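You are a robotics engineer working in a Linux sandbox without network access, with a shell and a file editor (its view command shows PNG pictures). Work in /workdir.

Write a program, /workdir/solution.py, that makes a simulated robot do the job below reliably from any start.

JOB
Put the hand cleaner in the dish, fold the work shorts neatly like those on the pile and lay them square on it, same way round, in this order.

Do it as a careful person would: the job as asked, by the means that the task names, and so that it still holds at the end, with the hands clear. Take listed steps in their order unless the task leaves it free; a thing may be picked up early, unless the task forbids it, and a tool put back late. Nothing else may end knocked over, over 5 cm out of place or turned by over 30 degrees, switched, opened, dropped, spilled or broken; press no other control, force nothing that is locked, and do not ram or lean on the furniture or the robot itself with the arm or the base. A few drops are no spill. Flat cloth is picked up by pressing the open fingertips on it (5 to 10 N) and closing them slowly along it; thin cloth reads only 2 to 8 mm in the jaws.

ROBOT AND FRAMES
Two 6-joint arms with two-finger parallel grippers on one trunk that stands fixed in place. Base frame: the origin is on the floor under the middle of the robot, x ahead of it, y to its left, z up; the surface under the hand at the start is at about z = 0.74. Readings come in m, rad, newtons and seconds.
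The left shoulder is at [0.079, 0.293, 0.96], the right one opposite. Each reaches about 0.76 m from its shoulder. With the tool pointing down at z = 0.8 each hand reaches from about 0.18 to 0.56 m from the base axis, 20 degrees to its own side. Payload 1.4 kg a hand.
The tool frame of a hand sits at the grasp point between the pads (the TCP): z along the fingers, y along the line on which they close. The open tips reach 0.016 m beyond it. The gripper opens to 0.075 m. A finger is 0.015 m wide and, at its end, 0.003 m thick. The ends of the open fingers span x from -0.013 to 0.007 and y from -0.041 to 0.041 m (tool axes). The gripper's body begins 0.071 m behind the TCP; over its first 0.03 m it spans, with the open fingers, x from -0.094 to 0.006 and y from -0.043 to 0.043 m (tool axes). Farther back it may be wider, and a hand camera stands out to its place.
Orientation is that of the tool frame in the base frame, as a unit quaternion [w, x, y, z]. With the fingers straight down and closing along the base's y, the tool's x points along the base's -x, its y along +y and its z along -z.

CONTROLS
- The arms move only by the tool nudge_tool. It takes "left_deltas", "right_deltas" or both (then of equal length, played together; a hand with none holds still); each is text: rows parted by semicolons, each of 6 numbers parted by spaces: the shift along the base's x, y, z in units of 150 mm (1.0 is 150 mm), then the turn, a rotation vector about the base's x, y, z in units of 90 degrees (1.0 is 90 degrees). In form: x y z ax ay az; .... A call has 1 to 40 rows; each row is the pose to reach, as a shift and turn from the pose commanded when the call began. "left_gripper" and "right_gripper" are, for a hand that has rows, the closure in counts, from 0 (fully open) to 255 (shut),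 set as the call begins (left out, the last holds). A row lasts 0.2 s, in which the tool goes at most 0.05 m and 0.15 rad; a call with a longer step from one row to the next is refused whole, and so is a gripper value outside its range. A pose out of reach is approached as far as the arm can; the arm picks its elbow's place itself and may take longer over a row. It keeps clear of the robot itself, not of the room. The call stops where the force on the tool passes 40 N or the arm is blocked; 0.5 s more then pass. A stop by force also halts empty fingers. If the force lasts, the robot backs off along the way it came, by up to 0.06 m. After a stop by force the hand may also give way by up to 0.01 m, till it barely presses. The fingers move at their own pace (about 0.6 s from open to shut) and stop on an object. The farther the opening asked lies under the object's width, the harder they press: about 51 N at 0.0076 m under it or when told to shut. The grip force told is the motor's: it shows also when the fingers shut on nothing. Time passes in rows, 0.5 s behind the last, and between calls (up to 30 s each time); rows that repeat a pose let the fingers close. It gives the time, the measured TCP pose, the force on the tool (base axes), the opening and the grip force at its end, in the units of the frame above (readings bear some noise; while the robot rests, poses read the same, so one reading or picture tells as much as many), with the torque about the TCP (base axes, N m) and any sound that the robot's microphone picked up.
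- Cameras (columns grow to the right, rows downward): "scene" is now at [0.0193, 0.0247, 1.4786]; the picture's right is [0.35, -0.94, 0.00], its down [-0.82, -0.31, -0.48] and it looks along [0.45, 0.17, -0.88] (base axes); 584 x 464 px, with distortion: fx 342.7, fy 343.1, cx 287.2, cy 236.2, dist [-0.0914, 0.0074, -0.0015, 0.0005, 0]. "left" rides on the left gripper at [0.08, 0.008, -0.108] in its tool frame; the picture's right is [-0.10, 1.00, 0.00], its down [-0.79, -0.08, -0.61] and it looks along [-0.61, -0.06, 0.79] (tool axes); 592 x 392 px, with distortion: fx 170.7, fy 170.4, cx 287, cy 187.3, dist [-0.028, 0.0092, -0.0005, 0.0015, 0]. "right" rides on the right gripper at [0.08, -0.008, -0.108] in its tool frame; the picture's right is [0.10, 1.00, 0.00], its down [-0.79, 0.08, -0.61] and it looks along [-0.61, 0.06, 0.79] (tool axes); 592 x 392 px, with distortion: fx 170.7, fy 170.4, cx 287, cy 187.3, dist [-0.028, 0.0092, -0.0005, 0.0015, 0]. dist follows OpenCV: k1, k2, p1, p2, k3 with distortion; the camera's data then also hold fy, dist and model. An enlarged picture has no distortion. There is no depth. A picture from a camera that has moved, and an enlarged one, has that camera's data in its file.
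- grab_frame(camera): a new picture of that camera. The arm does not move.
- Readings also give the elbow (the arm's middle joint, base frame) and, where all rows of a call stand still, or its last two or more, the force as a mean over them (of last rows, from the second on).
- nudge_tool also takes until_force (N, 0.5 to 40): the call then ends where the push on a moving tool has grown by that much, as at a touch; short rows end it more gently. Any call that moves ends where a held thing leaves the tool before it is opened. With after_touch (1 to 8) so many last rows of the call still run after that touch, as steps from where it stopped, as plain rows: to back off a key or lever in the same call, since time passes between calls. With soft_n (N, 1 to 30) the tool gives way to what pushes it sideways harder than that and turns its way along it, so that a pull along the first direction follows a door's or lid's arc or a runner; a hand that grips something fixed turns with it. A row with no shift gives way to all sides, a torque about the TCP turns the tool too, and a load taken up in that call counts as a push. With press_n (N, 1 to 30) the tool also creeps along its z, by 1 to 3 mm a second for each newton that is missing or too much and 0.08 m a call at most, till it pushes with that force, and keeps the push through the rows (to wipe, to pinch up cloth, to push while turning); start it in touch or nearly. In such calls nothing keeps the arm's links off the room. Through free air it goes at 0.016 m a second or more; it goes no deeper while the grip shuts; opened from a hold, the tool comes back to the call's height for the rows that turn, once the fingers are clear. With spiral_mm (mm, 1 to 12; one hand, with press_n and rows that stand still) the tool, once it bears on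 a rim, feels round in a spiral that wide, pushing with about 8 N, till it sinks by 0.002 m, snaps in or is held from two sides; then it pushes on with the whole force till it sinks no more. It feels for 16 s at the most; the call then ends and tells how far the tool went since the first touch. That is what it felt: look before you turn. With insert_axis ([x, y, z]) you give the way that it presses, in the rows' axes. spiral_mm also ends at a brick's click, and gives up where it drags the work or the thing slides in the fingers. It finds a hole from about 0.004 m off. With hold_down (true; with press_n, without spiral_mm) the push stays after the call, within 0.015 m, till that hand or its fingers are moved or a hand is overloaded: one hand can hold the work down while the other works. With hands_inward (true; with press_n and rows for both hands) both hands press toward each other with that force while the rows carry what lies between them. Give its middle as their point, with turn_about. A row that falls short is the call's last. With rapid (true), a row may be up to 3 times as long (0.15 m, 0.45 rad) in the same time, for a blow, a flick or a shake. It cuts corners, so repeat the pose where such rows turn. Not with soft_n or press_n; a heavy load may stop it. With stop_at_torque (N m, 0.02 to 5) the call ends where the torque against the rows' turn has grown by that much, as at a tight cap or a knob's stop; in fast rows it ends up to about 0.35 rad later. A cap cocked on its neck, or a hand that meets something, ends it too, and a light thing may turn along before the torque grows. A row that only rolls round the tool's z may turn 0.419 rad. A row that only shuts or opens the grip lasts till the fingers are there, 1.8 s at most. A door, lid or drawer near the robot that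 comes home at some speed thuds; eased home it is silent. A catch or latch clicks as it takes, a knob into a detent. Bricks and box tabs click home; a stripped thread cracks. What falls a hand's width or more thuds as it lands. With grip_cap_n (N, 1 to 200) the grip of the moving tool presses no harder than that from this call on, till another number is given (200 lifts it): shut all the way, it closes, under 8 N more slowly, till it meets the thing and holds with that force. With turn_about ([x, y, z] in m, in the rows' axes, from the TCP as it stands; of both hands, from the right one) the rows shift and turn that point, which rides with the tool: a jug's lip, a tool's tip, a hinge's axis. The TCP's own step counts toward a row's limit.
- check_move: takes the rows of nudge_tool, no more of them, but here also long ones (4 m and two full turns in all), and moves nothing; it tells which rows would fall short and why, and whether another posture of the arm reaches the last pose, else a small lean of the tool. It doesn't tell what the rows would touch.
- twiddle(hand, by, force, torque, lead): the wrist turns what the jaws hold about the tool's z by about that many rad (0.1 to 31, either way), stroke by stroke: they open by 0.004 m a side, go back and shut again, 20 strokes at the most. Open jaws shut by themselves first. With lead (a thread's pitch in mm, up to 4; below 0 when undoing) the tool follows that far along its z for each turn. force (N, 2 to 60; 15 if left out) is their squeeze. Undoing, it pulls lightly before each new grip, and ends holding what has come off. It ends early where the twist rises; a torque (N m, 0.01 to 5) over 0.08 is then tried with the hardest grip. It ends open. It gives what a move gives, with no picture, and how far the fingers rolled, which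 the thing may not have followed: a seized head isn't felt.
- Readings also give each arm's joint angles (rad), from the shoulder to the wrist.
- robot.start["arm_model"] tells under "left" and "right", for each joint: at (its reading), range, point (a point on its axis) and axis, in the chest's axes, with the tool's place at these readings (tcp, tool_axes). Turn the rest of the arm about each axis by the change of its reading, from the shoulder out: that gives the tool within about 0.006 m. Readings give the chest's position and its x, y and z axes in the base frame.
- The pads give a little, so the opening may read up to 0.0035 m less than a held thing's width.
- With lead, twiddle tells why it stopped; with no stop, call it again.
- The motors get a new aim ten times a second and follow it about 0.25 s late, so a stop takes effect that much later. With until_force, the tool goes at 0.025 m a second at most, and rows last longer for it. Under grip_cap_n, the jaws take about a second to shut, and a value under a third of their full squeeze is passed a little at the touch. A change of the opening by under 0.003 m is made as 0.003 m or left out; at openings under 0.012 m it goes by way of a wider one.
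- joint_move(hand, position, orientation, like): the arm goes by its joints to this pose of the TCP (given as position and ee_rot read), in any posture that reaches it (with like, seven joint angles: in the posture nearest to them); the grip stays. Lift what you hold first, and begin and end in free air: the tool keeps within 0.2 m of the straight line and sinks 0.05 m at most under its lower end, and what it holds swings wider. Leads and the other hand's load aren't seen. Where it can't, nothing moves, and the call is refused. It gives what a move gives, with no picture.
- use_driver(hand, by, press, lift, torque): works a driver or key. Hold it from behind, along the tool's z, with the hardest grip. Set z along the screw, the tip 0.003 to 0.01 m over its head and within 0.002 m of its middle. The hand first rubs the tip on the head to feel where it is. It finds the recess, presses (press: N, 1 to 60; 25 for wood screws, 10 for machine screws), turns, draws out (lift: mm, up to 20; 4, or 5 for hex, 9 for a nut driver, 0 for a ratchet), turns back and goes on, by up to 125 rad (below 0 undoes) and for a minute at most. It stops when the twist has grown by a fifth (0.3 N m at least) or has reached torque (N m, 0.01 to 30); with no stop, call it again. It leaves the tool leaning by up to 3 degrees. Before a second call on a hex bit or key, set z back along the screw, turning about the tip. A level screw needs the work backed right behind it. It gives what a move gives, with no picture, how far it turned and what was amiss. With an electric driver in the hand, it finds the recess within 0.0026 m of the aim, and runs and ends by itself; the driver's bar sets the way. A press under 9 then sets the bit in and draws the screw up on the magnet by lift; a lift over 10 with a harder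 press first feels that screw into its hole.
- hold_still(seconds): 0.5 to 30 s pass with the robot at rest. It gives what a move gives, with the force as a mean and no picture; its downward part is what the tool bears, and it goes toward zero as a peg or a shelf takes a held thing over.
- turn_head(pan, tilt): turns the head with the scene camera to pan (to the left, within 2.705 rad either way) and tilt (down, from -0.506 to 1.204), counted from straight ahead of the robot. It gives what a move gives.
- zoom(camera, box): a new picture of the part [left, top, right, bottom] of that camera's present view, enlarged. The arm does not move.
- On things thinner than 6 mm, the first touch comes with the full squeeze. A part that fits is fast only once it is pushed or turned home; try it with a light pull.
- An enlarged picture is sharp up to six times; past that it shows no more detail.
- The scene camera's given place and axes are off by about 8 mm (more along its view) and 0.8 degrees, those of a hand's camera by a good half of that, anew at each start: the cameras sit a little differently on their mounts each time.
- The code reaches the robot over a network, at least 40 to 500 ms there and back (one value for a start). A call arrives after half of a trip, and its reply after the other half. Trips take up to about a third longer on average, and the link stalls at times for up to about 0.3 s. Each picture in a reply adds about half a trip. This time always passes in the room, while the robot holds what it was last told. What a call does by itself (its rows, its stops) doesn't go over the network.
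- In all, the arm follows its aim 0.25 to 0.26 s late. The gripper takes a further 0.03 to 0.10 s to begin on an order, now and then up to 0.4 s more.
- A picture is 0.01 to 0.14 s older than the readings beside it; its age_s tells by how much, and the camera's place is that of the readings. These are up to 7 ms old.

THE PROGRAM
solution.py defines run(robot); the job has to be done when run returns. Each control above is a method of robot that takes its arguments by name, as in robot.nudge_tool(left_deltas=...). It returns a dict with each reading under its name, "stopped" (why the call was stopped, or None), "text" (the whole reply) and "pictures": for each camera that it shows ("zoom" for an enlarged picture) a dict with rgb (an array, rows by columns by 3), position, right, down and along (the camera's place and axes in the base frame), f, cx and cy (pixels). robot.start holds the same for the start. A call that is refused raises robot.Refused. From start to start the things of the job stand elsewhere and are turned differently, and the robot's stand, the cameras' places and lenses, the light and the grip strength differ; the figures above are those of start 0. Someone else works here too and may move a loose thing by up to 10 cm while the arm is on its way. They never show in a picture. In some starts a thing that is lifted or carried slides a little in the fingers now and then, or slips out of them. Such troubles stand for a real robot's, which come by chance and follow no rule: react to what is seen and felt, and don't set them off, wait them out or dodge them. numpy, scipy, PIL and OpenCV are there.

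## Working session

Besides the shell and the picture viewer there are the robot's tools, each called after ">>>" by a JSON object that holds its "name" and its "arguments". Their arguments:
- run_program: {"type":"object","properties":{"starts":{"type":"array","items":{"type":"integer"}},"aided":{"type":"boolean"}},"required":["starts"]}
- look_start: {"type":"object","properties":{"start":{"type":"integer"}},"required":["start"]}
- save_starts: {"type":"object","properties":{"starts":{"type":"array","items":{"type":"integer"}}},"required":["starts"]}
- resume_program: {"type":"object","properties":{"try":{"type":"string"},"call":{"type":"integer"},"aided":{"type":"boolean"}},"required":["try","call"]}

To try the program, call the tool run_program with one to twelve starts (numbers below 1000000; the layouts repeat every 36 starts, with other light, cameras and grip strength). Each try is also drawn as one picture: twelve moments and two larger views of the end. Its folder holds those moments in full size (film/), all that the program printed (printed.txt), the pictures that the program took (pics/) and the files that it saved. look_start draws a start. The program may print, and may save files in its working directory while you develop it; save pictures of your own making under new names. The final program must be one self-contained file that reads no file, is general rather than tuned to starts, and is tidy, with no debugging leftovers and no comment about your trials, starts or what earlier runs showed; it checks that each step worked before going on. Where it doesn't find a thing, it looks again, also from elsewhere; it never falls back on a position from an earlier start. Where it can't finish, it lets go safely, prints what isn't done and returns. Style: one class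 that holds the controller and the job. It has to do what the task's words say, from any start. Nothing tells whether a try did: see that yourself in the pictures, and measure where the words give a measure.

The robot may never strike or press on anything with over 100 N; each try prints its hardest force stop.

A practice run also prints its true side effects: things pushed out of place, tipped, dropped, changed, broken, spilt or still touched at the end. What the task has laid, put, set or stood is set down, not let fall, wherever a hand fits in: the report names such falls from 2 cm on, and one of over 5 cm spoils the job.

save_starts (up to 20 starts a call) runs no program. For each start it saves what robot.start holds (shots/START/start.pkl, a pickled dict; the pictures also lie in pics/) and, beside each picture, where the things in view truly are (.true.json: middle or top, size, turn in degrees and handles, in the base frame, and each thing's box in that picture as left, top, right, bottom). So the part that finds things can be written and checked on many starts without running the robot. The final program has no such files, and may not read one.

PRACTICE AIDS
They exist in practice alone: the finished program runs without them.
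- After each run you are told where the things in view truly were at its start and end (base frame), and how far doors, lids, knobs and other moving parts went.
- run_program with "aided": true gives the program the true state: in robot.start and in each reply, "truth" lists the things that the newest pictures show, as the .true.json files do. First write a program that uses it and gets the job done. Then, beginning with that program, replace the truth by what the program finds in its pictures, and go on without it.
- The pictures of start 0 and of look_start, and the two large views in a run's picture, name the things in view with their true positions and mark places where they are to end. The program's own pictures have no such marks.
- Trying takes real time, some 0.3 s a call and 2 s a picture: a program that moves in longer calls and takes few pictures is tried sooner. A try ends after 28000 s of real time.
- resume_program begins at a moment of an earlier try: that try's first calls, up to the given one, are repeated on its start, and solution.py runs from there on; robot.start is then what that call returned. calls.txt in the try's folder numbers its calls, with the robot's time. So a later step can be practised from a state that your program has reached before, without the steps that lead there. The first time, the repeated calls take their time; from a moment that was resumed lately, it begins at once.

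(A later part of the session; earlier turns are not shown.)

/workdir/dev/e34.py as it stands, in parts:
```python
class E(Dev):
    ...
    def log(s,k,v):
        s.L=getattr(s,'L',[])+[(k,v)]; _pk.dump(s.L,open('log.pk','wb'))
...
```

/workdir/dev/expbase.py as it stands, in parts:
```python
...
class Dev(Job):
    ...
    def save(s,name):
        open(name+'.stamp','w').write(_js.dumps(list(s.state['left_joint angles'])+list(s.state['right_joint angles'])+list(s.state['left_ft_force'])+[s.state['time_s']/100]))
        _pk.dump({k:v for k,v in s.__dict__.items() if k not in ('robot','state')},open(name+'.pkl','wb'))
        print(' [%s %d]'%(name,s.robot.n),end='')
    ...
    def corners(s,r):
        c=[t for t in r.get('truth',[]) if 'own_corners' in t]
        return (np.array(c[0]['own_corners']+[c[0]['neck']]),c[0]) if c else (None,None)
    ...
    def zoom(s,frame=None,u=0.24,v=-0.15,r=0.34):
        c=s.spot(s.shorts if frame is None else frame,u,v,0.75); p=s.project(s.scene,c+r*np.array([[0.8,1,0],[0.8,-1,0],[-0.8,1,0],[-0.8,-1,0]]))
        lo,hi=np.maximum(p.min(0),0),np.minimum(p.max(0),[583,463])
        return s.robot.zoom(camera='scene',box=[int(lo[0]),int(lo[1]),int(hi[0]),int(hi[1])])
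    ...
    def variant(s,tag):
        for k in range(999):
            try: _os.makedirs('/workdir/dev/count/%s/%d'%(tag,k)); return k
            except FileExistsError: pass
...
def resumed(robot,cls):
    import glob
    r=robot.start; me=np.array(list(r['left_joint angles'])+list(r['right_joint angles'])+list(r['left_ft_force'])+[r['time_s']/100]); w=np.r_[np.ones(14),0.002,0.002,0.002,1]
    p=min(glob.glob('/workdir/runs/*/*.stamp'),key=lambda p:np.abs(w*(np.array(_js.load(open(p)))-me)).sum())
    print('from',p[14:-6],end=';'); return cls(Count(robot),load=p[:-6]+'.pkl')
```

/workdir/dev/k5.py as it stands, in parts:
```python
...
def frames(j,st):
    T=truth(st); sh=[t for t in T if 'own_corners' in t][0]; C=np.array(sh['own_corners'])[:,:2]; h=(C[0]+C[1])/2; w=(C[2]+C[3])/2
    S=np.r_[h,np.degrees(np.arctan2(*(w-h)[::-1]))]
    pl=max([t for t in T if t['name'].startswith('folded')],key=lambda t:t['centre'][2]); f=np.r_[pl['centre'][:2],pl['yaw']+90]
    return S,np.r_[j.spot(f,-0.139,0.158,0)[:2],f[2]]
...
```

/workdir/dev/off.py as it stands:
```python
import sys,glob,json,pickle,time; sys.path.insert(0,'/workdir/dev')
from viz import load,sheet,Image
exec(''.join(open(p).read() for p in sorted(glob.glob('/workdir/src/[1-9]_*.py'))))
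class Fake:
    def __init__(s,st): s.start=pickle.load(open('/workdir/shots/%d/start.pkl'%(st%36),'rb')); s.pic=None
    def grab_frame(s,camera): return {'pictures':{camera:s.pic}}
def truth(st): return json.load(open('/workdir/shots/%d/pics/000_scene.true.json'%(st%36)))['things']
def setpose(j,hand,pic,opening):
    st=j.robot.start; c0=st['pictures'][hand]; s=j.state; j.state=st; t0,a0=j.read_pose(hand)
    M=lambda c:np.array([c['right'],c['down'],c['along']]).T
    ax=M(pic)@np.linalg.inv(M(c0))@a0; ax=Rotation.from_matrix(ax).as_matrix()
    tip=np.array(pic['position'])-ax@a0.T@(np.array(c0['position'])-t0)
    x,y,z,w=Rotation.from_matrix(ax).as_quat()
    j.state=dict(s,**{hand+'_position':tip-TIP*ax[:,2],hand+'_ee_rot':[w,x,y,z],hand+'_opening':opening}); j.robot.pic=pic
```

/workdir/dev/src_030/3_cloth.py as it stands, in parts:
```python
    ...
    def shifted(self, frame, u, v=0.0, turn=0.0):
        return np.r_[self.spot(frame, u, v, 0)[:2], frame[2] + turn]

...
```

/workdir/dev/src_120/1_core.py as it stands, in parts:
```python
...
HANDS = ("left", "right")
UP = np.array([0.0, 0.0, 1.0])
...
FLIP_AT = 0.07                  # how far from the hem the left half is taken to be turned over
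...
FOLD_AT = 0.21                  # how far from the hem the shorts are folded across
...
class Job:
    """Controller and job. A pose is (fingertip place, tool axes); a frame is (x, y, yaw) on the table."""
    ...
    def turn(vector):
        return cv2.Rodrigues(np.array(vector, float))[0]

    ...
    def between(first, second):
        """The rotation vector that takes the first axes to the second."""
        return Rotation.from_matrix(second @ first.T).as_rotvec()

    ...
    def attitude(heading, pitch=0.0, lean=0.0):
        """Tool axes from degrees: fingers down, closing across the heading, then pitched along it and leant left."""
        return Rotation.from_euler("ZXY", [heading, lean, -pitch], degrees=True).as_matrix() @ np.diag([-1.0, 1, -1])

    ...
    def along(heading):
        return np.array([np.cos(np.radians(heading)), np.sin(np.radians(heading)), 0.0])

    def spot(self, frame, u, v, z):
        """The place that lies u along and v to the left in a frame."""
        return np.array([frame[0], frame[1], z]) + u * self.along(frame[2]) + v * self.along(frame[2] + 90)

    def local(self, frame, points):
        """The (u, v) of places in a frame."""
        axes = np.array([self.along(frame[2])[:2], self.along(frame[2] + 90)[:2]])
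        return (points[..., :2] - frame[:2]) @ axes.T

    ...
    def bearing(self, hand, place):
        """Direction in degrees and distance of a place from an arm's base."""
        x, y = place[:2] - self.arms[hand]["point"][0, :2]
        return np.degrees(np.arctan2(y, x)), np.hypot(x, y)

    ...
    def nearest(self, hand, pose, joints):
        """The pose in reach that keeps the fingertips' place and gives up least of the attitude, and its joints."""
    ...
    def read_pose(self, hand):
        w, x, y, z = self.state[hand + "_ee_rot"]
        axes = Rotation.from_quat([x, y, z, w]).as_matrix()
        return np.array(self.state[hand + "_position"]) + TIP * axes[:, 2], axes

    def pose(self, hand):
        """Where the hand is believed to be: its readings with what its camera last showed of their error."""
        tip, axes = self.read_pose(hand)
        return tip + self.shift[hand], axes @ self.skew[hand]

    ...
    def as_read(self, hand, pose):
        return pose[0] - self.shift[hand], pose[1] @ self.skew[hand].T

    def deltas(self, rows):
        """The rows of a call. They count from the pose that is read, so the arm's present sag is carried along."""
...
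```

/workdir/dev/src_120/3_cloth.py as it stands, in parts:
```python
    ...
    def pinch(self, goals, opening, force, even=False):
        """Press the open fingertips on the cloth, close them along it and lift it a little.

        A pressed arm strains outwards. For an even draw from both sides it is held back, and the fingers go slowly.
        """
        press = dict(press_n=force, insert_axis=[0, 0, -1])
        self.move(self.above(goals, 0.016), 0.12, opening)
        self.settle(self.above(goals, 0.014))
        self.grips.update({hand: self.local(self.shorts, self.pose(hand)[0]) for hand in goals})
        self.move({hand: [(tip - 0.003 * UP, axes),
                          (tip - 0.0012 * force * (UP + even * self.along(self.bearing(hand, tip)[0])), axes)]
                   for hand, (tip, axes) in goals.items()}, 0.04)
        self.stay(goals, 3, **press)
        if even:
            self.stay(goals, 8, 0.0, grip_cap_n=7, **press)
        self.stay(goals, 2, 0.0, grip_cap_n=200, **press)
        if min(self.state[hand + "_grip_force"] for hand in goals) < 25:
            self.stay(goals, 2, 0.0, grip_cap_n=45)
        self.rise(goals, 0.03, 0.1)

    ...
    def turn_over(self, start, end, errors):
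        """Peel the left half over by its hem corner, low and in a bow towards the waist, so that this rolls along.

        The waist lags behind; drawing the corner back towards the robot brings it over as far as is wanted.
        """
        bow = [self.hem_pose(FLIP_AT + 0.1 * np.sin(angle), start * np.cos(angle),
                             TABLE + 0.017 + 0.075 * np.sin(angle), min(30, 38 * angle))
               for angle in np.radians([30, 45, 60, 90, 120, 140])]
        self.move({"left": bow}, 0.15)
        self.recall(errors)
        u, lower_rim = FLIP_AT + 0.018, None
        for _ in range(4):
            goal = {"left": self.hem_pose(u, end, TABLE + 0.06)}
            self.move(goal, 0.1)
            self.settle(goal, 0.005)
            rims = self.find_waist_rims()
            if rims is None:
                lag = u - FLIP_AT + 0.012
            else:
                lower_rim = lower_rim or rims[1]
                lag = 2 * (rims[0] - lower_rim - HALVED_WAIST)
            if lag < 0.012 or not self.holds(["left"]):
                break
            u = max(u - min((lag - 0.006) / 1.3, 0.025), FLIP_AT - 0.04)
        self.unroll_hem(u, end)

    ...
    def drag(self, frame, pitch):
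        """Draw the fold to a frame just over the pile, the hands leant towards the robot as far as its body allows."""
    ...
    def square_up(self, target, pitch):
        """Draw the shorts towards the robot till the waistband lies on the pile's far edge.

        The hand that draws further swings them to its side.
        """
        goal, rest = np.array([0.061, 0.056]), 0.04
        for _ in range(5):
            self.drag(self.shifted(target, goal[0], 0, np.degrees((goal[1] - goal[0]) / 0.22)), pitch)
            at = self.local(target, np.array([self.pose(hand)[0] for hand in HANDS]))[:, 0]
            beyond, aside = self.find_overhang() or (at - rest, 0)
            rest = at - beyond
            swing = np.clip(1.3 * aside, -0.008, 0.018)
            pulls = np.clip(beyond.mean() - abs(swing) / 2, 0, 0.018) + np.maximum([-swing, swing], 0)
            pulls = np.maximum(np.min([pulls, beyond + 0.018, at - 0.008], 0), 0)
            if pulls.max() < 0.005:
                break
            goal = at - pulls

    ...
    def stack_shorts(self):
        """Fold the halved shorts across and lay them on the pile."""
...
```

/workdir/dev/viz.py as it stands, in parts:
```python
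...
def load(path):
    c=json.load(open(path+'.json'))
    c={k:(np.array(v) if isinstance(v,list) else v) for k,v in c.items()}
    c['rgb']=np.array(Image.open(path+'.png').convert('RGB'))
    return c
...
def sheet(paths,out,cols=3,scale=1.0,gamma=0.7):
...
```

```bash
cd /workdir/dev; cat > t68.py <<'EOF'
from off import *
import re
rows=[]
for d in sorted(glob.glob('/workdir/runs/%s_start*'%sys.argv[1])):
    st=int(d.split('start')[1]); j=Job(Fake(st)); L=pickle.load(open(d+'/log.pk','rb')); G=dict(L); H=G['half']; f=H['shorts']; lo=H['lower']
    S=[v for k,v in L if k=='send']
    u=lambda s,h:j.local(f,s[0][h]['pose'][0])[0]*1000
    i=[k for k,s in enumerate(S) if 'press_n' in s[1]]
    st_=[S[i[0]-2],S[i[0]-1],S[i[0]],S[i[1]],S[i[2]],S[-1]]
    goal={h:j.local(f,G['goals'][h][0])[0]*1000 for h in HANDS}
    P,hs=G['hang3']; T=np.array([hs[h]['pose'][0] for h in HANDS]); e=T[0]-T[1]; e/=np.linalg.norm(e); Q=P-T[1]; al=Q@e; dr=np.linalg.norm(Q-al[:,None]*e,axis=1)
    R=j.local(H['pf'],G['result'][0]); dif=(R[2,1]-R[1,1])*1000; m=(0.485-R[2,0]+R[1,0])*500
    loc=[j.along(f[2])@(G['loc'][h][1]-G['loc'][h][3][0])*1000 if G['loc'][h][0] else np.nan for h in HANDS]
    print('%4d y%.2f'%(st,f[1]),'goal %d %d'%(goal['left'],goal['right']),'L',' '.join('%3d'%round(u(s,'left')-goal['left']) for s in st_),'R',' '.join('%3d'%round(u(s,'right')-goal['right']) for s in st_),'yawerr %.1f'%(f[2]-lo[2]),'uerr %d'%(j.local(lo,j.spot(f,0.21,-0.15,0))[0]*1000-210),'loc %.0f %.0f'%tuple(loc),'hang %d %d'%((al[2]-al[1])*1000,(0.485-dr[2]+dr[1])*500),'dif %d m %d'%(dif,m))
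    rows.append([goal['left']-goal['right'],*[u(s,'left')-u(s,'right') for s in st_],f[2]-lo[2],loc[0]-loc[1],(al[2]-al[1])*1000,dif])
R=np.array(rows); print(np.round(R.std(0),1)); print(np.round([np.corrcoef(R[:,k],R[:,-1])[0,1] for k in range(R.shape[1])],2))
EOF
python t68.py 122
```

```text
1003 y0.32 goal 216 203 L  -1   0   0  -2  -2  -7 R  -2  -1   0   9  12  11 yawerr -0.9 uerr -2 loc -2 2 hang 122 203 dif 130 m 191
1005 y0.28 goal 215 204 L  -1   0   1  -3  -1  -3 R   0   1   1   8   9   8 yawerr 0.1 uerr -2 loc -4 3 hang 124 206 dif 133 m 207
1008 y0.34 goal 216 203 L  -1   1   1  -1   0  -2 R   0   0  -1  11  16  13 yawerr -0.4 uerr 8 loc 2 -1 hang 134 205 dif 130 m 199
1010 y0.23 goal 214 205 L   0   0   0  -1   0  -2 R  -1  -1   0   6   9   7 yawerr 0.2 uerr 2 loc 2 1 hang 114 224 dif 105 m 214
  80 y0.22 goal 214 205 L  -1   0   0   3   3   1 R  -2  -1  -1   7   7   6 yawerr -2.1 uerr 8 loc -1 -2 hang 126 215 dif 120 m 202
  81 y0.27 goal 215 204 L  -1   0   0  -1   1  -3 R  -4  -2  -1   7   9   8 yawerr -0.6 uerr 5 loc 2 6 hang 139 210 dif 139 m 203
  82 y0.32 goal 216 203 L  -2   1   1  -2   4   1 R  -1  -3  -3  12  16  14 yawerr -1.5 uerr 0 loc -5 -10 hang 136 202 dif 140 m 195
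  83 y0.23 goal 214 205 L  -2  -3  -3  -1   1   0 R  -3   1   2   8  10   9 yawerr 0.3 uerr 11 loc -3 -3 hang 123 210 dif 127 m 205
  84 y0.32 goal 216 203 L   0  -2  -2   2   7   4 R  -1   1   1  11  14  11 yawerr -1.0 uerr 13 loc -11 2 hang 108 220 dif 107 m 216
  85 y0.32 goal 216 203 L  -1  -1  -1  -2   0 -11 R   0   1   1   9  10  10 yawerr -0.7 uerr 4 loc -7 3 hang 108 221 dif 112 m 206
  86 y0.22 goal 214 205 L   0   0   0   3   4   0 R  -1  -2  -2   9  12   9 yawerr -1.4 uerr -18 loc 5 2 hang 119 210 dif 108 m 202
  87 y0.18 goal 213 206 L   0   0   0   4   6   2 R   0  -1  -1   5   8   5 yawerr -0.1 uerr 10 loc -0 3 hang 119 220 dif 116 m 213
[ 2.1  2.   3.   3.1  2.2  2.4  3.4  0.7  5.1  9.6 12. ]
[ 0.35  0.42  0.51  0.48 -0.54 -0.39 -0.15  0.01  0.27  0.86  1.  ]
```

```bash
cd /workdir/dev; python res.py 122 -1: 4 0.95
```

```text
(no output)
```

View /workdir/pics/a.png

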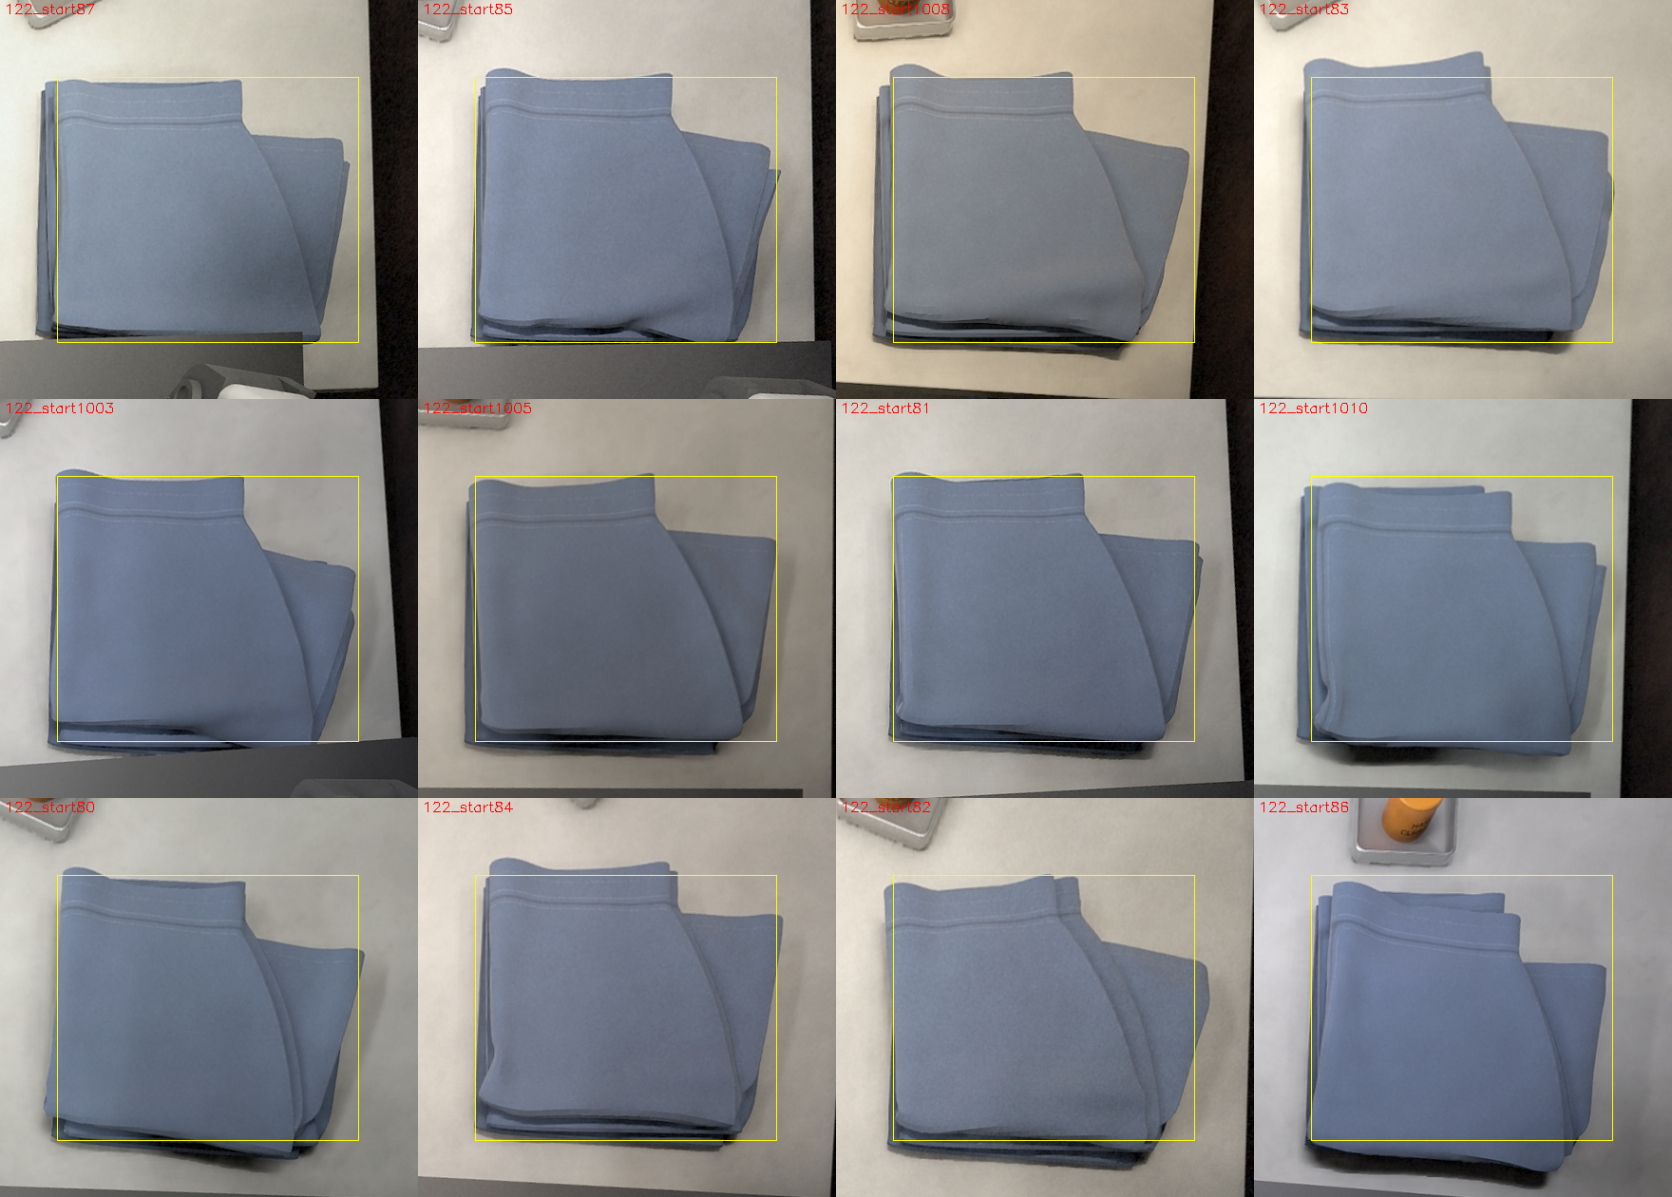

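```bash
cd /workdir/dev; cat > t69.py <<'EOF'
from off import *
ims=[]
for st in sys.argv[2].split(','):
    ps=sorted(glob.glob('/workdir/runs/%s_start%s/pics/*zoom.png'%(sys.argv[1],st)))
    for k in eval(sys.argv[3]):
        im=np.array(Image.open(ps[k]).convert('RGB')); im=(255*(im/255.)**0.7).astype(np.uint8); im=cv2.resize(im,(420,int(420*im.shape[0]/im.shape[1])),interpolation=cv2.INTER_AREA); cv2.putText(im,st+' '+ps[k][-12:-9],(4,14),0,0.5,(255,0,0),1); ims.append(im)
sheet(ims,'/workdir/pics/a.png',len(eval(sys.argv[3])),1.0)
EOF
python t69.py 122 85,1003,1008,1005 "[0,2,4,5]"
```

```text
(no output)
```

View /workdir/pics/a.png

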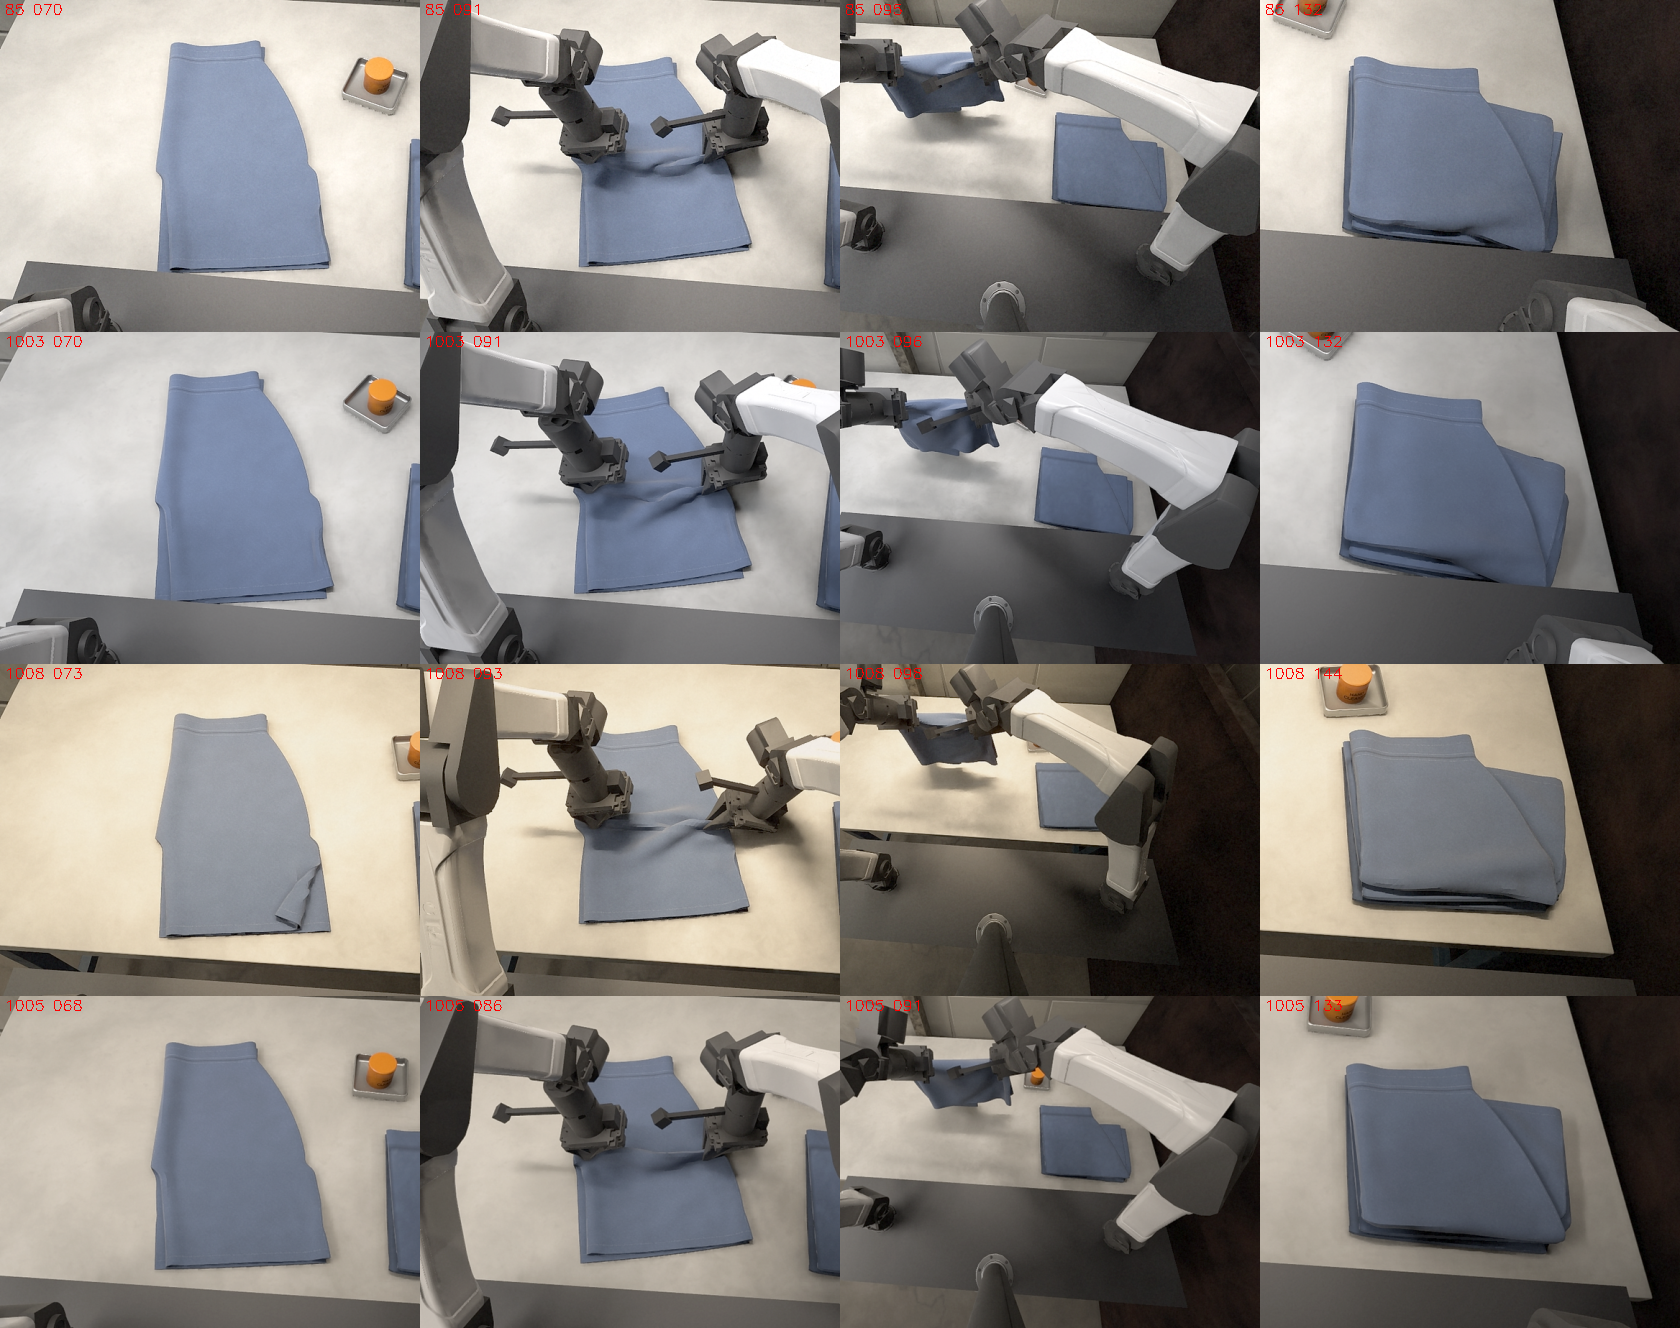

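```bash
cd /workdir/dev; cat > t70.py <<'EOF'
from off import *
ims=[]
for d in sorted(glob.glob('/workdir/runs/%s_start*'%sys.argv[1])):
    st=int(d.split('start')[1]); j=Job(Fake(st)); L=pickle.load(open(d+'/log.pk','rb')); G=dict(L); H=G['half']; f=H['shorts']
    S=[v for k,v in L if k=='send']; i=[k for k,s in enumerate(S) if 'press_n' in s[1]]
    B=np.array([j.along(f[2]),j.along(f[2]+90),UP]); o='%4d'%st
    for h in HANDS:
        g=G['goals'][h]
        for s in (S[i[0]-1],S[i[0]],S[i[1]]):
            p=s[0][h]['pose']; o+=' |%3d%4d%4d r%3d%3d%3d'%(*np.round(B@(p[0]-g[0])*1000),*np.round(np.degrees(B@j.between(g[1],p[1]))))
        o+=' ##'
    print(o)
    ps=sorted(glob.glob(d+'/pics/*zoom.png')); im=np.array(Image.open(ps[2]).convert('RGB')); im=(255*(im/255.)**0.7).astype(np.uint8); h,w=im.shape[:2]; im=im[int(.25*h):int(.85*h),int(.25*w):int(.9*w)]; im=cv2.resize(im,(400,int(400*im.shape[0]/im.shape[1])),interpolation=cv2.INTER_AREA); cv2.putText(im,str(st),(4,14),0,0.5,(255,0,0),1); ims.append(im)
sheet(ims,'/workdir/pics/a.png',4,1.0)
EOF
python t70.py 122
```

```text
1003 |  0  -1  -2 r  0 -3  0 |  0  -1  -3 r  0 -3  0 | -2   2  -4 r  1 -3  0 ## | -1  -2  -2 r  7  0 13 |  0  -1  -4 r  7  0 13 |  9  20  -5 r 13 -2 13 ##
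1005 |  0  -1   1 r  0 -3  0 |  1   0   0 r  0 -3  0 | -3   2  -1 r  1 -3  1 ## |  1   1  -4 r  5 -2  8 |  1   2  -5 r  5 -2  8 |  8  15  -7 r  9 -2  8 ##
1008 |  1   0  -1 r  0 -3  0 |  1   0  -2 r  0 -3  0 | -1   3  -3 r  1 -3  0 ## |  0   0  -1 r  4 -3  7 | -1   0  -2 r  5 -3  6 | 11  21  -5 r 12 -4  8 ##
1010 |  0   0  -3 r -1 -3  0 |  0   0  -3 r -1 -3  0 | -1   3  -4 r  0 -3  0 ## | -1   1  -3 r  4 -2  6 |  0   1  -4 r  4 -2  6 |  6  13  -6 r  8 -2  6 ##
  80 |  0   0  -1 r -1 -3  0 |  0   0  -2 r -1 -3  0 |  3   1  -4 r -1 -4  0 ## | -1   0  -1 r  3 -1  6 | -1   1  -2 r  4 -1  6 |  7  11  -4 r  7 -2  6 ##
  81 |  0   0  -4 r  0 -3  0 |  0   0  -4 r  0 -3  0 | -1   2  -5 r  0 -3  0 ## | -2  -2  -3 r  4 -2  6 | -1  -1  -5 r  5 -2  6 |  7  15  -7 r  9 -3  6 ##
  82 |  1  -1  -4 r  0 -3  0 |  1  -1  -5 r  0 -3  0 | -2   2  -7 r  2 -3  0 ## | -3   0  -3 r  4 -1  7 | -3   1  -4 r  5 -1  7 | 12  27  -6 r 13 -3  8 ##
  83 | -3   0  -3 r -1 -2  0 | -3   0  -4 r -1 -2  0 | -1   2  -5 r  0 -3  0 ## |  1   2  -5 r  3 -3  3 |  2   2  -6 r  4 -2  3 |  8  13  -8 r  8 -3  3 ##
  84 | -2   1  -1 r  0 -3  0 | -2   0  -2 r  0 -3  0 |  2   4  -2 r  2 -4  0 ## |  1   1  -3 r  5 -2 10 |  1   1  -4 r  5 -2 10 | 11  24  -7 r 12 -4 11 ##
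  85 | -1   0  -3 r  0 -3  0 | -1   0  -4 r  0 -3  0 | -2   3  -5 r  2 -3  0 ## |  1   1  -3 r  6  0 15 |  1   2  -4 r  6  0 15 |  9  19  -6 r 11 -2 15 ##
  86 |  0  -1  -3 r -1 -3  0 |  0  -1  -4 r -1 -3  0 |  3   1  -5 r  0 -4  1 ## | -2   0  -3 r  5  0  9 | -2   1  -4 r  6  0  9 |  9  12  -6 r  9 -2  9 ##
  87 |  0   0  -3 r  0 -3  0 |  0   0  -3 r  0 -3  0 |  4  -1  -4 r  0 -4  0 ## | -1   0  -7 r  4 -1  6 | -1   0  -8 r  5 -1  6 |  5  11  -8 r  9 -2  6 ##
```

```bash
cd /workdir/dev; cat > t71.py <<'EOF'
from off import *
np.set_printoptions(precision=2,suppress=True,linewidth=200)
for st in (1003,85,1005,83,1008):
    d='/workdir/runs/122_start%d'%st; j=Job(Fake(st)); L=pickle.load(open(d+'/log.pk','rb')); G=dict(L); H=G['half']; f=H['shorts']
    S=[v for k,v in L if k=='send']; i=[k for k,s in enumerate(S) if 'press_n' in s[1]]; s=S[i[0]-2][0]
    B=np.array([j.along(f[2]),j.along(f[2]+90),UP])
    if st==1003: print(np.array(j.robot.start['arm_model']['right']['range']).T, np.array(j.robot.start['arm_model']['left']['range']).T)
    for h in HANDS:
        j.shift[h],j.skew[h]=s[h]['shift'],s[h]['skew']; g=j.as_read(h,G['goals'][h]); q=j.arms[h]['at'].copy()
        for hd in (0,-30,-60): _,q=j.nearest(h,(g[0],j.attitude(hd)),q)
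        p,q=j.nearest(h,g,q)
        print(st,h,q,'short',np.degrees(B@j.between(g[1],p[1])),'skew',np.degrees(B@j.between(g[1],G['goals'][h][1])),'read-goal',np.degrees(B@j.between(g[1],s[h]['read'][1])))
EOF
python t71.py
```

```text
[[-2.58 -1.54  0.    0.03 -1.54  0.03 -2.06]
 [ 3.02  2.06  0.    3.05  1.54  3.11  2.06]] [[-2.58 -1.54  0.    0.03 -1.54  0.03 -2.06]
 [ 3.02  2.06  0.    3.05  1.54  3.11  2.06]]
1003 left [ 0.04  0.55  2.05  0.52  1.45 -1.39] short [-0. -0.  0.] skew [-1.04  1.83 -2.3 ] read-goal [-0.01  0.17 -0.08]
1003 right [0.71 1.2  0.83 1.2  1.44 1.97] short [ 4.48  3.18 12.5 ] skew [-0.01 -3.51  0.57] read-goal [ 4.3   3.84 12.24]
85 left [ 0.04  0.59  1.97  0.6   1.43 -1.46] short [-0. -0.  0.] skew [-0.26 -0.58  1.07] read-goal [0.05 0.16 0.11]
85 right [0.74 1.18 0.85 1.1  1.46 1.97] short [ 3.82  2.89 14.82] skew [-1.78  2.08  0.55] read-goal [ 3.51  3.34 14.8 ]
1005 left [ 0.18  0.68  1.83  0.61  1.47 -1.31] short [0. 0. 0.] skew [-2.08  1.22  0.84] read-goal [0.17 0.19 0.05]
1005 right [0.63 1.18 0.87 1.16 1.51 1.97] short [2.9  1.69 8.09] skew [ 0.98 -1.71  0.89] read-goal [3.16 1.86 8.04]
83 left [ 0.26  0.92  1.35  0.87  1.45 -1.31] short [0. 0. 0.] skew [-1.03 -0.11  3.52] read-goal [ 0.23 -0.25 -0.1 ]
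83 right [0.48 1.18 0.86 1.13 1.5  1.97] short [1.09 0.48 3.23] skew [-0.47 -1.    2.33] read-goal [0.77 1.01 3.25]
1008 left [ 0.01  0.83  1.54  0.8   1.39 -1.46] short [-0. -0.  0.] skew [ 2.   -1.13 -0.48] read-goal [ 0.21 -0.05  0.04]
1008 right [0.55 1.22 0.94 0.82 1.1  1.97] short [0.58 0.29 6.62] skew [-1.05  0.38  0.3 ] read-goal [0.83 0.31 6.82]
```

```bash
cd /workdir/dev; cat > t72.py <<'EOF'
from off import *
from k5 import frames
np.set_printoptions(precision=0,suppress=True,linewidth=200)
for margin in (0.09,0.03):
  print(margin)
  for st in (31,13,12,10,0,34,32,33,9,14,11,15,28,25):
    j=Job(Fake(st)); S,P=frames(j,st); j.arms['right']['range'][5]=[-2.06+margin,2.06-margin]
    B=np.array([j.along(S[2]),j.along(S[2]+90),UP]); t=j.spot(S,0.2,-0.262,0.75); o='%2d (%.2f %.2f %2d) d%.2f'%(st,*S,j.bearing('right',t)[1])
    for pitch in (0,-10,-20,-30,-40):
        q=j.arms['right']['at'].copy()
        for hd in (0,-30,-60): _,q=j.nearest('right',(t,j.attitude(hd)),q)
        a=j.attitude(S[2]-90,pitch,-1.5); p,q=j.nearest('right',(t,a),q); o+=' | %3d%3d%3d'%tuple(np.round(np.degrees(B@j.between(a,p[1]))))
    print(o)
EOF
python t72.py
```

```text
0.09
31 (0.18 0.32  5) d0.51 |   4  3 13 |   3  2 11 |   2  1  9 |   1  0  8 |   0  0  8
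13 (0.19 0.32  5) d0.52 |   4  3 13 |   3  2 11 |   2  1  9 |   1  0  8 |   0  0  8
12 (0.26 0.33  3) d0.56 |   6 -2 11 |   2  1  9 |   1  1  7 |   1  0  7 |   0  0  6
10 (0.28 0.32  4) d0.58 |   7 -7  9 |   4 -4  7 |   1  0  5 |   0  0  4 |   0  0  4
 0 (0.26 0.32  4) d0.57 |   6 -5  9 |   3 -1  7 |   1  0  6 |   0  0  5 |   0  0  5
34 (0.21 0.27  8) d0.52 |   2  1  5 |   1  0  2 |   0  0  1 |   0  0  0 |   0  0  0
32 (0.18 0.28  2) d0.47 |   4  3 11 |   3  2  9 |   2  1  7 |   1  0  6 |   0  0  6
33 (0.22 0.28  4) d0.50 |   3  1  8 |   1  1  5 |   1  0  4 |   0  0  2 |   0  0  2
 9 (0.23 0.28  2) d0.50 |   3  2  9 |   2  1  6 |   1  0  5 |   0  0  3 |   0  0  3
14 (0.23 0.23  2) d0.47 |   2  1  4 |   0  0  2 |   0  0  0 |   0  0  0 |   0  0  0
11 (0.28 0.23  2) d0.51 |   1  0  2 |   0  0  0 |   0  0  0 |   0  0  0 |   0  0  0
15 (0.18 0.18  2) d0.40 |   1  0  2 |   0  0  0 |   0  0  0 |   0  0  0 |   0  0  0
28 (0.23 0.13  2) d0.42 |   0  0  0 |   0  0  0 |   0  0  0 |   0  0  0 |   0  0  0
25 (0.28 0.18  2) d0.49 |   0  0  0 |   0  0  0 |   0  0  0 |   0  0  0 |   0  0  0
0.03
31 (0.18 0.32  5) d0.51 |   3  2 10 |   2  1  8 |   1  1  7 |   0  0  6 |   0  0  6
13 (0.19 0.32  5) d0.52 |   3  2 10 |   2  1  8 |   1  1  6 |   0  0  5 |   0  0  5
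12 (0.26 0.33  3) d0.56 |   5 -2  8 |   1  1  6 |   1  0  4 |   0  0  4 |   0  0  4
10 (0.28 0.32  4) d0.58 |   6 -7  6 |   3 -3  4 |   0  0  2 |   0  0  2 |   0  0  2
 0 (0.26 0.32  4) d0.57 |   5 -5  6 |   2 -1  4 |   0  0  3 |   0  0  2 |   0  0  2
34 (0.21 0.27  8) d0.52 |   1  0  2 |   0  0  0 |   0  0  0 |   0  0  0 |   0  0  0
32 (0.18 0.28  2) d0.47 |   3  2  9 |   2  1  6 |   1  1  5 |   0  0  3 |   0  0  3
33 (0.22 0.28  4) d0.50 |   2  1  5 |   1  0  2 |   0  0  1 |   0  0  0 |   0  0  0
 9 (0.23 0.28  2) d0.50 |   2  1  6 |   1  0  3 |   0  0  2 |   0  0  1 |   0  0  1
14 (0.23 0.23  2) d0.47 |   1  0  1 |   0  0  0 |   0  0  0 |   0  0  0 |   0  0  0
11 (0.28 0.23  2) d0.51 |   0  0  0 |   0  0  0 |   0  0  0 |   0  0  0 |   0  0  0
15 (0.18 0.18  2) d0.40 |   0  0  0 |   0  0  0 |   0  0  0 |   0  0  0 |   0  0  0
28 (0.23 0.13  2) d0.42 |   0  0  0 |   0  0  0 |   0  0  0 |   0  0  0 |   0  0  0
25 (0.28 0.18  2) d0.49 |   0  0  0 |   0  0  0 |   0  0  0 |   0  0  0 |   0  0  0
```

```bash
cd /workdir; python - <<'EOF'
def rep(p,a,b):
    s=open(p).read(); assert s.count(a)==1,a
    open(p,'w').write(s.replace(a,b))
p='src/3_cloth.py'
rep(p,'''        goal, rest = np.array([0.061, 0.056]), 0.04
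        for _ in range(5):
            self.drag(self.shifted(target, goal[0], 0, np.degrees((goal[1] - goal[0]) / 0.22)), pitch)
''','''        goal, rest, left = np.array([0.066, 0.062]), 0.04, self.grips["left"][1]
        for _ in range(5):
            at_left = self.shifted(target, goal[0], left, np.degrees((goal[1] - goal[0]) / 0.22))
            self.drag(self.shifted(at_left, 0, -left), pitch)
''')
rep(p,'beyond + 0.018, at - 0.008]','beyond + 0.012, at - 0.018]')
rep(p,'lag = u - FLIP_AT + 0.012','lag = 1.3 * (u - FLIP_AT + 0.01)')
EOF
cat > dev/e35.py <<'EOF'

VARIANTS=[dict(seq=1),dict(yaw=-10),dict()]
TAG='e35a'
class E(Dev):
    def save(s,n): pass
    def fold_grips(s):
        g=Job.fold_grips(s); f=s.shorts
        for h,k in zip(HANDS,(1,-1)):
            t=s.spot(f,FOLD_AT+k*s.V.get('skew',0.0055),s.local(f,g[h][0])[1],g[h][0][2]); g[h]=(t,g[h][1])
        g['left']=(g['left'][0],s.turn([0,0,np.radians(s.V.get('yaw',0))])@g['left'][1])
        return g
    def stay(s,hands,rows,opening=None,**k):
        if s.V.get('seq') and k.get('grip_cap_n')==7 and len(hands)==2:
            s.state=s.robot.nudge_tool(**s.deltas({h:[s.read_pose(h)]*rows for h in hands}),left_gripper=255,**k)
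        Dev.stay(s,hands,rows,opening,**k)
    def span(s,*a):
        s.nspan+=1
        if s.nspan==3:
            P,t=s.corners(s.robot.zoom(camera='scene',box=[100,100,583,440]))
            if P is not None:
                T=np.array([s.pose(h)[0] for h in HANDS]); e=T[0]-T[1]; d=np.linalg.norm(e); e/=d; Q=P-T[1]; al=Q@e; dr=np.linalg.norm(Q-al[:,None]*e,axis=1)
                print(' HANG dif %d m %d apart %d'%((al[2]-al[1])*1000,(0.485-dr[2]+dr[1])*500,d*1000),end=';')
        return Job.span(s,*a)
    def pinch(s,goals,*a,**k):
        Dev.pinch(s,goals,*a,**k); print(' roll %.2f'%s.state['right_joint angles'][6],end=';')
def run(robot):
    s=resumed(robot,E); s.V=VARIANTS[s.variant(TAG+str(s.layout))%len(VARIANTS)]; print(s.V,end='')
    s.arms['right']['range'][5]=[-2.04,2.04]
    s.stack_shorts()
EOF
dev/build.sh e35; grep -o 'half [0-9]*' runs/122_start{1003,85,84,1008,82}/printed.txt
```

```text
built
runs/122_start1003/printed.txt:half 58
runs/122_start85/printed.txt:half 58
runs/122_start84/printed.txt:half 61
runs/122_start1008/printed.txt:half 62
runs/122_start82/printed.txt:half 61
```

>>> {"name": "resume_program", "arguments": {"try": "122_start1003", "call": 58, "aided": true}}

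```text
start 1003: the program ran to its end; ended at 149 s after 52 calls; force stops 0; side effects: none; picture: runs/123_start1003/film.png
truly, at the start (base frame, m): hand cleaner middle [0.325, -0.235, 0.798], turned -95.0 degrees; dish top [0.62, -0.064, 0.744], turned -123.0 degrees; blue work shorts middle [0.421, 0.344, 0.743], its own corners (two of the hem, then the upper outer ends) [[0.155, 0.637, 0.746], [0.214, 0.006, 0.746], [0.68, 0.169, 0.747], [0.643, 0.56, 0.751]], the middle of its top edge [0.662, 0.366, 0.742], 100% lying open; folded blue shorts middle [0.326, -0.278, 0.764], turned -94.0 degrees; folded blue shorts middle [0.305, -0.274, 0.748], turned -97.0 degrees; dish middle [0.62, -0.064, 0.75], turned -123.0 degrees
truly, at the end (base frame, m): hand cleaner middle [0.618, -0.071, 0.77], turned -44.0 degrees; dish top [0.62, -0.064, 0.744], turned -123.0 degrees; blue work shorts middle [0.314, -0.249, 0.781], its own corners (two of the hem, then the upper outer ends) [[0.309, -0.416, 0.773], [0.361, -0.443, 0.777], [0.463, -0.306, 0.773], [0.457, -0.303, 0.794]], the middle of its top edge [0.467, -0.113, 0.784], 32% lying open
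from 122_start1003/half;{'seq': 1} pinch 7.8 8.4; roll 2.04; drawn 29 -34 -57; HANG dif 128 m 203 apart 222; over 29 19 a-5 at 69 -36 66 -239; over 12 7 a-2 at 46 -35 46 -238; over -7 2 a3 at 33 -33 38 -237; RESULT hems 132 -297 / 185 -320 waists 271 -174 / 278 -176 neck 268 16 top 0.798 m 196 dif 144
```

>>> {"name": "resume_program", "arguments": {"try": "122_start1003", "call": 58, "aided": true}}

```text
start 1003: the program ran to its end; ended at 151 s after 53 calls; force stops 0; side effects: none; picture: runs/124_start1003/film.png
truly, at the start (base frame, m): hand cleaner middle [0.325, -0.235, 0.798], turned -95.0 degrees; dish top [0.62, -0.064, 0.744], turned -123.0 degrees; blue work shorts middle [0.421, 0.344, 0.743], its own corners (two of the hem, then the upper outer ends) [[0.155, 0.637, 0.746], [0.214, 0.006, 0.746], [0.68, 0.169, 0.747], [0.643, 0.56, 0.751]], the middle of its top edge [0.662, 0.366, 0.742], 100% lying open; folded blue shorts middle [0.326, -0.278, 0.764], turned -94.0 degrees; folded blue shorts middle [0.305, -0.274, 0.748], turned -97.0 degrees; dish middle [0.62, -0.064, 0.75], turned -123.0 degrees
truly, at the end (base frame, m): hand cleaner middle [0.618, -0.071, 0.77], turned -44.0 degrees; dish top [0.62, -0.064, 0.744], turned -123.0 degrees; blue work shorts middle [0.312, -0.248, 0.781], its own corners (two of the hem, then the upper outer ends) [[0.324, -0.421, 0.774], [0.347, -0.436, 0.775], [0.471, -0.316, 0.774], [0.46, -0.309, 0.79]], the middle of its top edge [0.478, -0.124, 0.793], 32% lying open
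from 122_start1003/half;{'yaw': -10} pinch 6.7 6.9; roll 2.04; drawn 28 -35 -54; HANG dif 106 m 198 apart 222; over 32 19 a-2 at 68 -36 62 -228; over 19 17 a6 at 46 -32 42 -225; over None at 33 -34 25 -228; RESULT hems 147 -301 / 171 -314 waists 275 -180 / 286 -186 neck 280 6 top 0.803 m 185 dif 128
```

>>> {"name": "resume_program", "arguments": {"try": "122_start1003", "call": 58, "aided": true}}

```text
start 1003: the program ran to its end; ended at 145 s after 51 calls; force stops 0; side effects: none; picture: runs/125_start1003/film.png
truly, at the start (base frame, m): hand cleaner middle [0.325, -0.235, 0.798], turned -95.0 degrees; dish top [0.62, -0.064, 0.744], turned -123.0 degrees; blue work shorts middle [0.421, 0.344, 0.743], its own corners (two of the hem, then the upper outer ends) [[0.155, 0.637, 0.746], [0.214, 0.006, 0.746], [0.68, 0.169, 0.747], [0.643, 0.56, 0.751]], the middle of its top edge [0.662, 0.366, 0.742], 100% lying open; folded blue shorts middle [0.326, -0.278, 0.764], turned -94.0 degrees; folded blue shorts middle [0.305, -0.274, 0.748], turned -97.0 degrees; dish middle [0.62, -0.064, 0.75], turned -123.0 degrees
truly, at the end (base frame, m): hand cleaner middle [0.618, -0.071, 0.77], turned -44.0 degrees; dish top [0.62, -0.064, 0.744], turned -123.0 degrees; blue work shorts middle [0.314, -0.252, 0.781], its own corners (two of the hem, then the upper outer ends) [[0.331, -0.449, 0.767], [0.365, -0.444, 0.775], [0.463, -0.309, 0.774], [0.464, -0.302, 0.792]], the middle of its top edge [0.466, -0.115, 0.787], 32% lying open
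from 122_start1003/half;{} pinch 8.4 8.6; roll 2.04; drawn 26 -40 -66; HANG dif 127 m 202 apart 227; over 28 23 a-7 at 68 -36 63 -239; over 2 11 a-2 at 43 -33 42 -236; over -6 9 a0 at 37 -33 38 -237; RESULT hems 156 -328 / 189 -321 waists 278 -172 / 278 -179 neck 267 14 top 0.799 m 198 dif 142
```

>>> {"name": "resume_program", "arguments": {"try": "122_start85", "call": 58, "aided": true}}

```text
start 85: the program ran to its end; ended at 147 s after 50 calls; force stops 0; side effects: none; picture: runs/126_start85/film.png
truly, at the start (base frame, m): hand cleaner middle [0.322, -0.238, 0.798], turned -92.0 degrees; dish top [0.591, -0.059, 0.744], turned -109.0 degrees; blue work shorts middle [0.427, 0.344, 0.743], its own corners (two of the hem, then the upper outer ends) [[0.161, 0.638, 0.746], [0.22, 0.006, 0.746], [0.686, 0.168, 0.747], [0.649, 0.56, 0.751]], the middle of its top edge [0.668, 0.366, 0.742], 100% lying open; folded blue shorts middle [0.325, -0.282, 0.764], turned -91.0 degrees; folded blue shorts middle [0.305, -0.282, 0.748], turned -94.0 degrees; dish middle [0.591, -0.059, 0.75], turned -109.0 degrees
truly, at the end (base frame, m): hand cleaner middle [0.598, -0.062, 0.77], turned -38.0 degrees; dish top [0.591, -0.059, 0.744], turned -109.0 degrees; blue work shorts middle [0.317, -0.256, 0.781], its own corners (two of the hem, then the upper outer ends) [[0.355, -0.439, 0.772], [0.382, -0.433, 0.776], [0.465, -0.314, 0.775], [0.452, -0.327, 0.791]], the middle of its top edge [0.467, -0.133, 0.791], 30% lying open; folded blue shorts middle [0.325, -0.282, 0.764], turned -91.0 degrees
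from 122_start85/half;{'seq': 1} pinch 7.8 7.8; roll 2.04; drawn 30 -36 -57; HANG dif 128 m 217 apart 222; over 24 16 a4 at 66 -37 63 -260; over 12 1 a0 at 51 -35 40 -257; over 6 -4 a-2 at 46 -35 33 -257; RESULT hems 172 -314 / 199 -308 waists 267 -201 / 280 -188 neck 278 -7 top 0.806 m 202 dif 120
```

>>> {"name": "resume_program", "arguments": {"try": "122_start85", "call": 58, "aided": true}}

```text
start 85: the program ran to its end; ended at 140 s after 49 calls; force stops 0; side effects: none; picture: runs/127_start85/film.png
truly, at the start (base frame, m): hand cleaner middle [0.322, -0.238, 0.798], turned -92.0 degrees; dish top [0.591, -0.059, 0.744], turned -109.0 degrees; blue work shorts middle [0.427, 0.344, 0.743], its own corners (two of the hem, then the upper outer ends) [[0.161, 0.638, 0.746], [0.22, 0.006, 0.746], [0.686, 0.168, 0.747], [0.649, 0.56, 0.751]], the middle of its top edge [0.668, 0.366, 0.742], 100% lying open; folded blue shorts middle [0.325, -0.282, 0.764], turned -91.0 degrees; folded blue shorts middle [0.305, -0.282, 0.748], turned -94.0 degrees; dish middle [0.591, -0.059, 0.75], turned -109.0 degrees
truly, at the end (base frame, m): hand cleaner middle [0.598, -0.062, 0.77], turned -38.0 degrees; dish top [0.591, -0.059, 0.744], turned -109.0 degrees; blue work shorts middle [0.311, -0.255, 0.781], its own corners (two of the hem, then the upper outer ends) [[0.355, -0.427, 0.773], [0.382, -0.426, 0.777], [0.462, -0.323, 0.776], [0.445, -0.329, 0.791]], the middle of its top edge [0.469, -0.139, 0.795], 31% lying open; folded blue shorts middle [0.325, -0.282, 0.764], turned -91.0 degrees
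from 122_start85/half;{'yaw': -10} pinch 8.5 6.8; roll 2.04; drawn 26 -38 -53; HANG dif 108 m 219 apart 218; over 35 10 a4 at 67 -36 64 -260; over 18 1 a2 at 49 -33 42 -257; over 15 -9 a-1 at 42 -33 29 -256; RESULT hems 172 -302 / 199 -301 waists 260 -203 / 277 -197 neck 280 -13 top 0.805 m 203 dif 104
```

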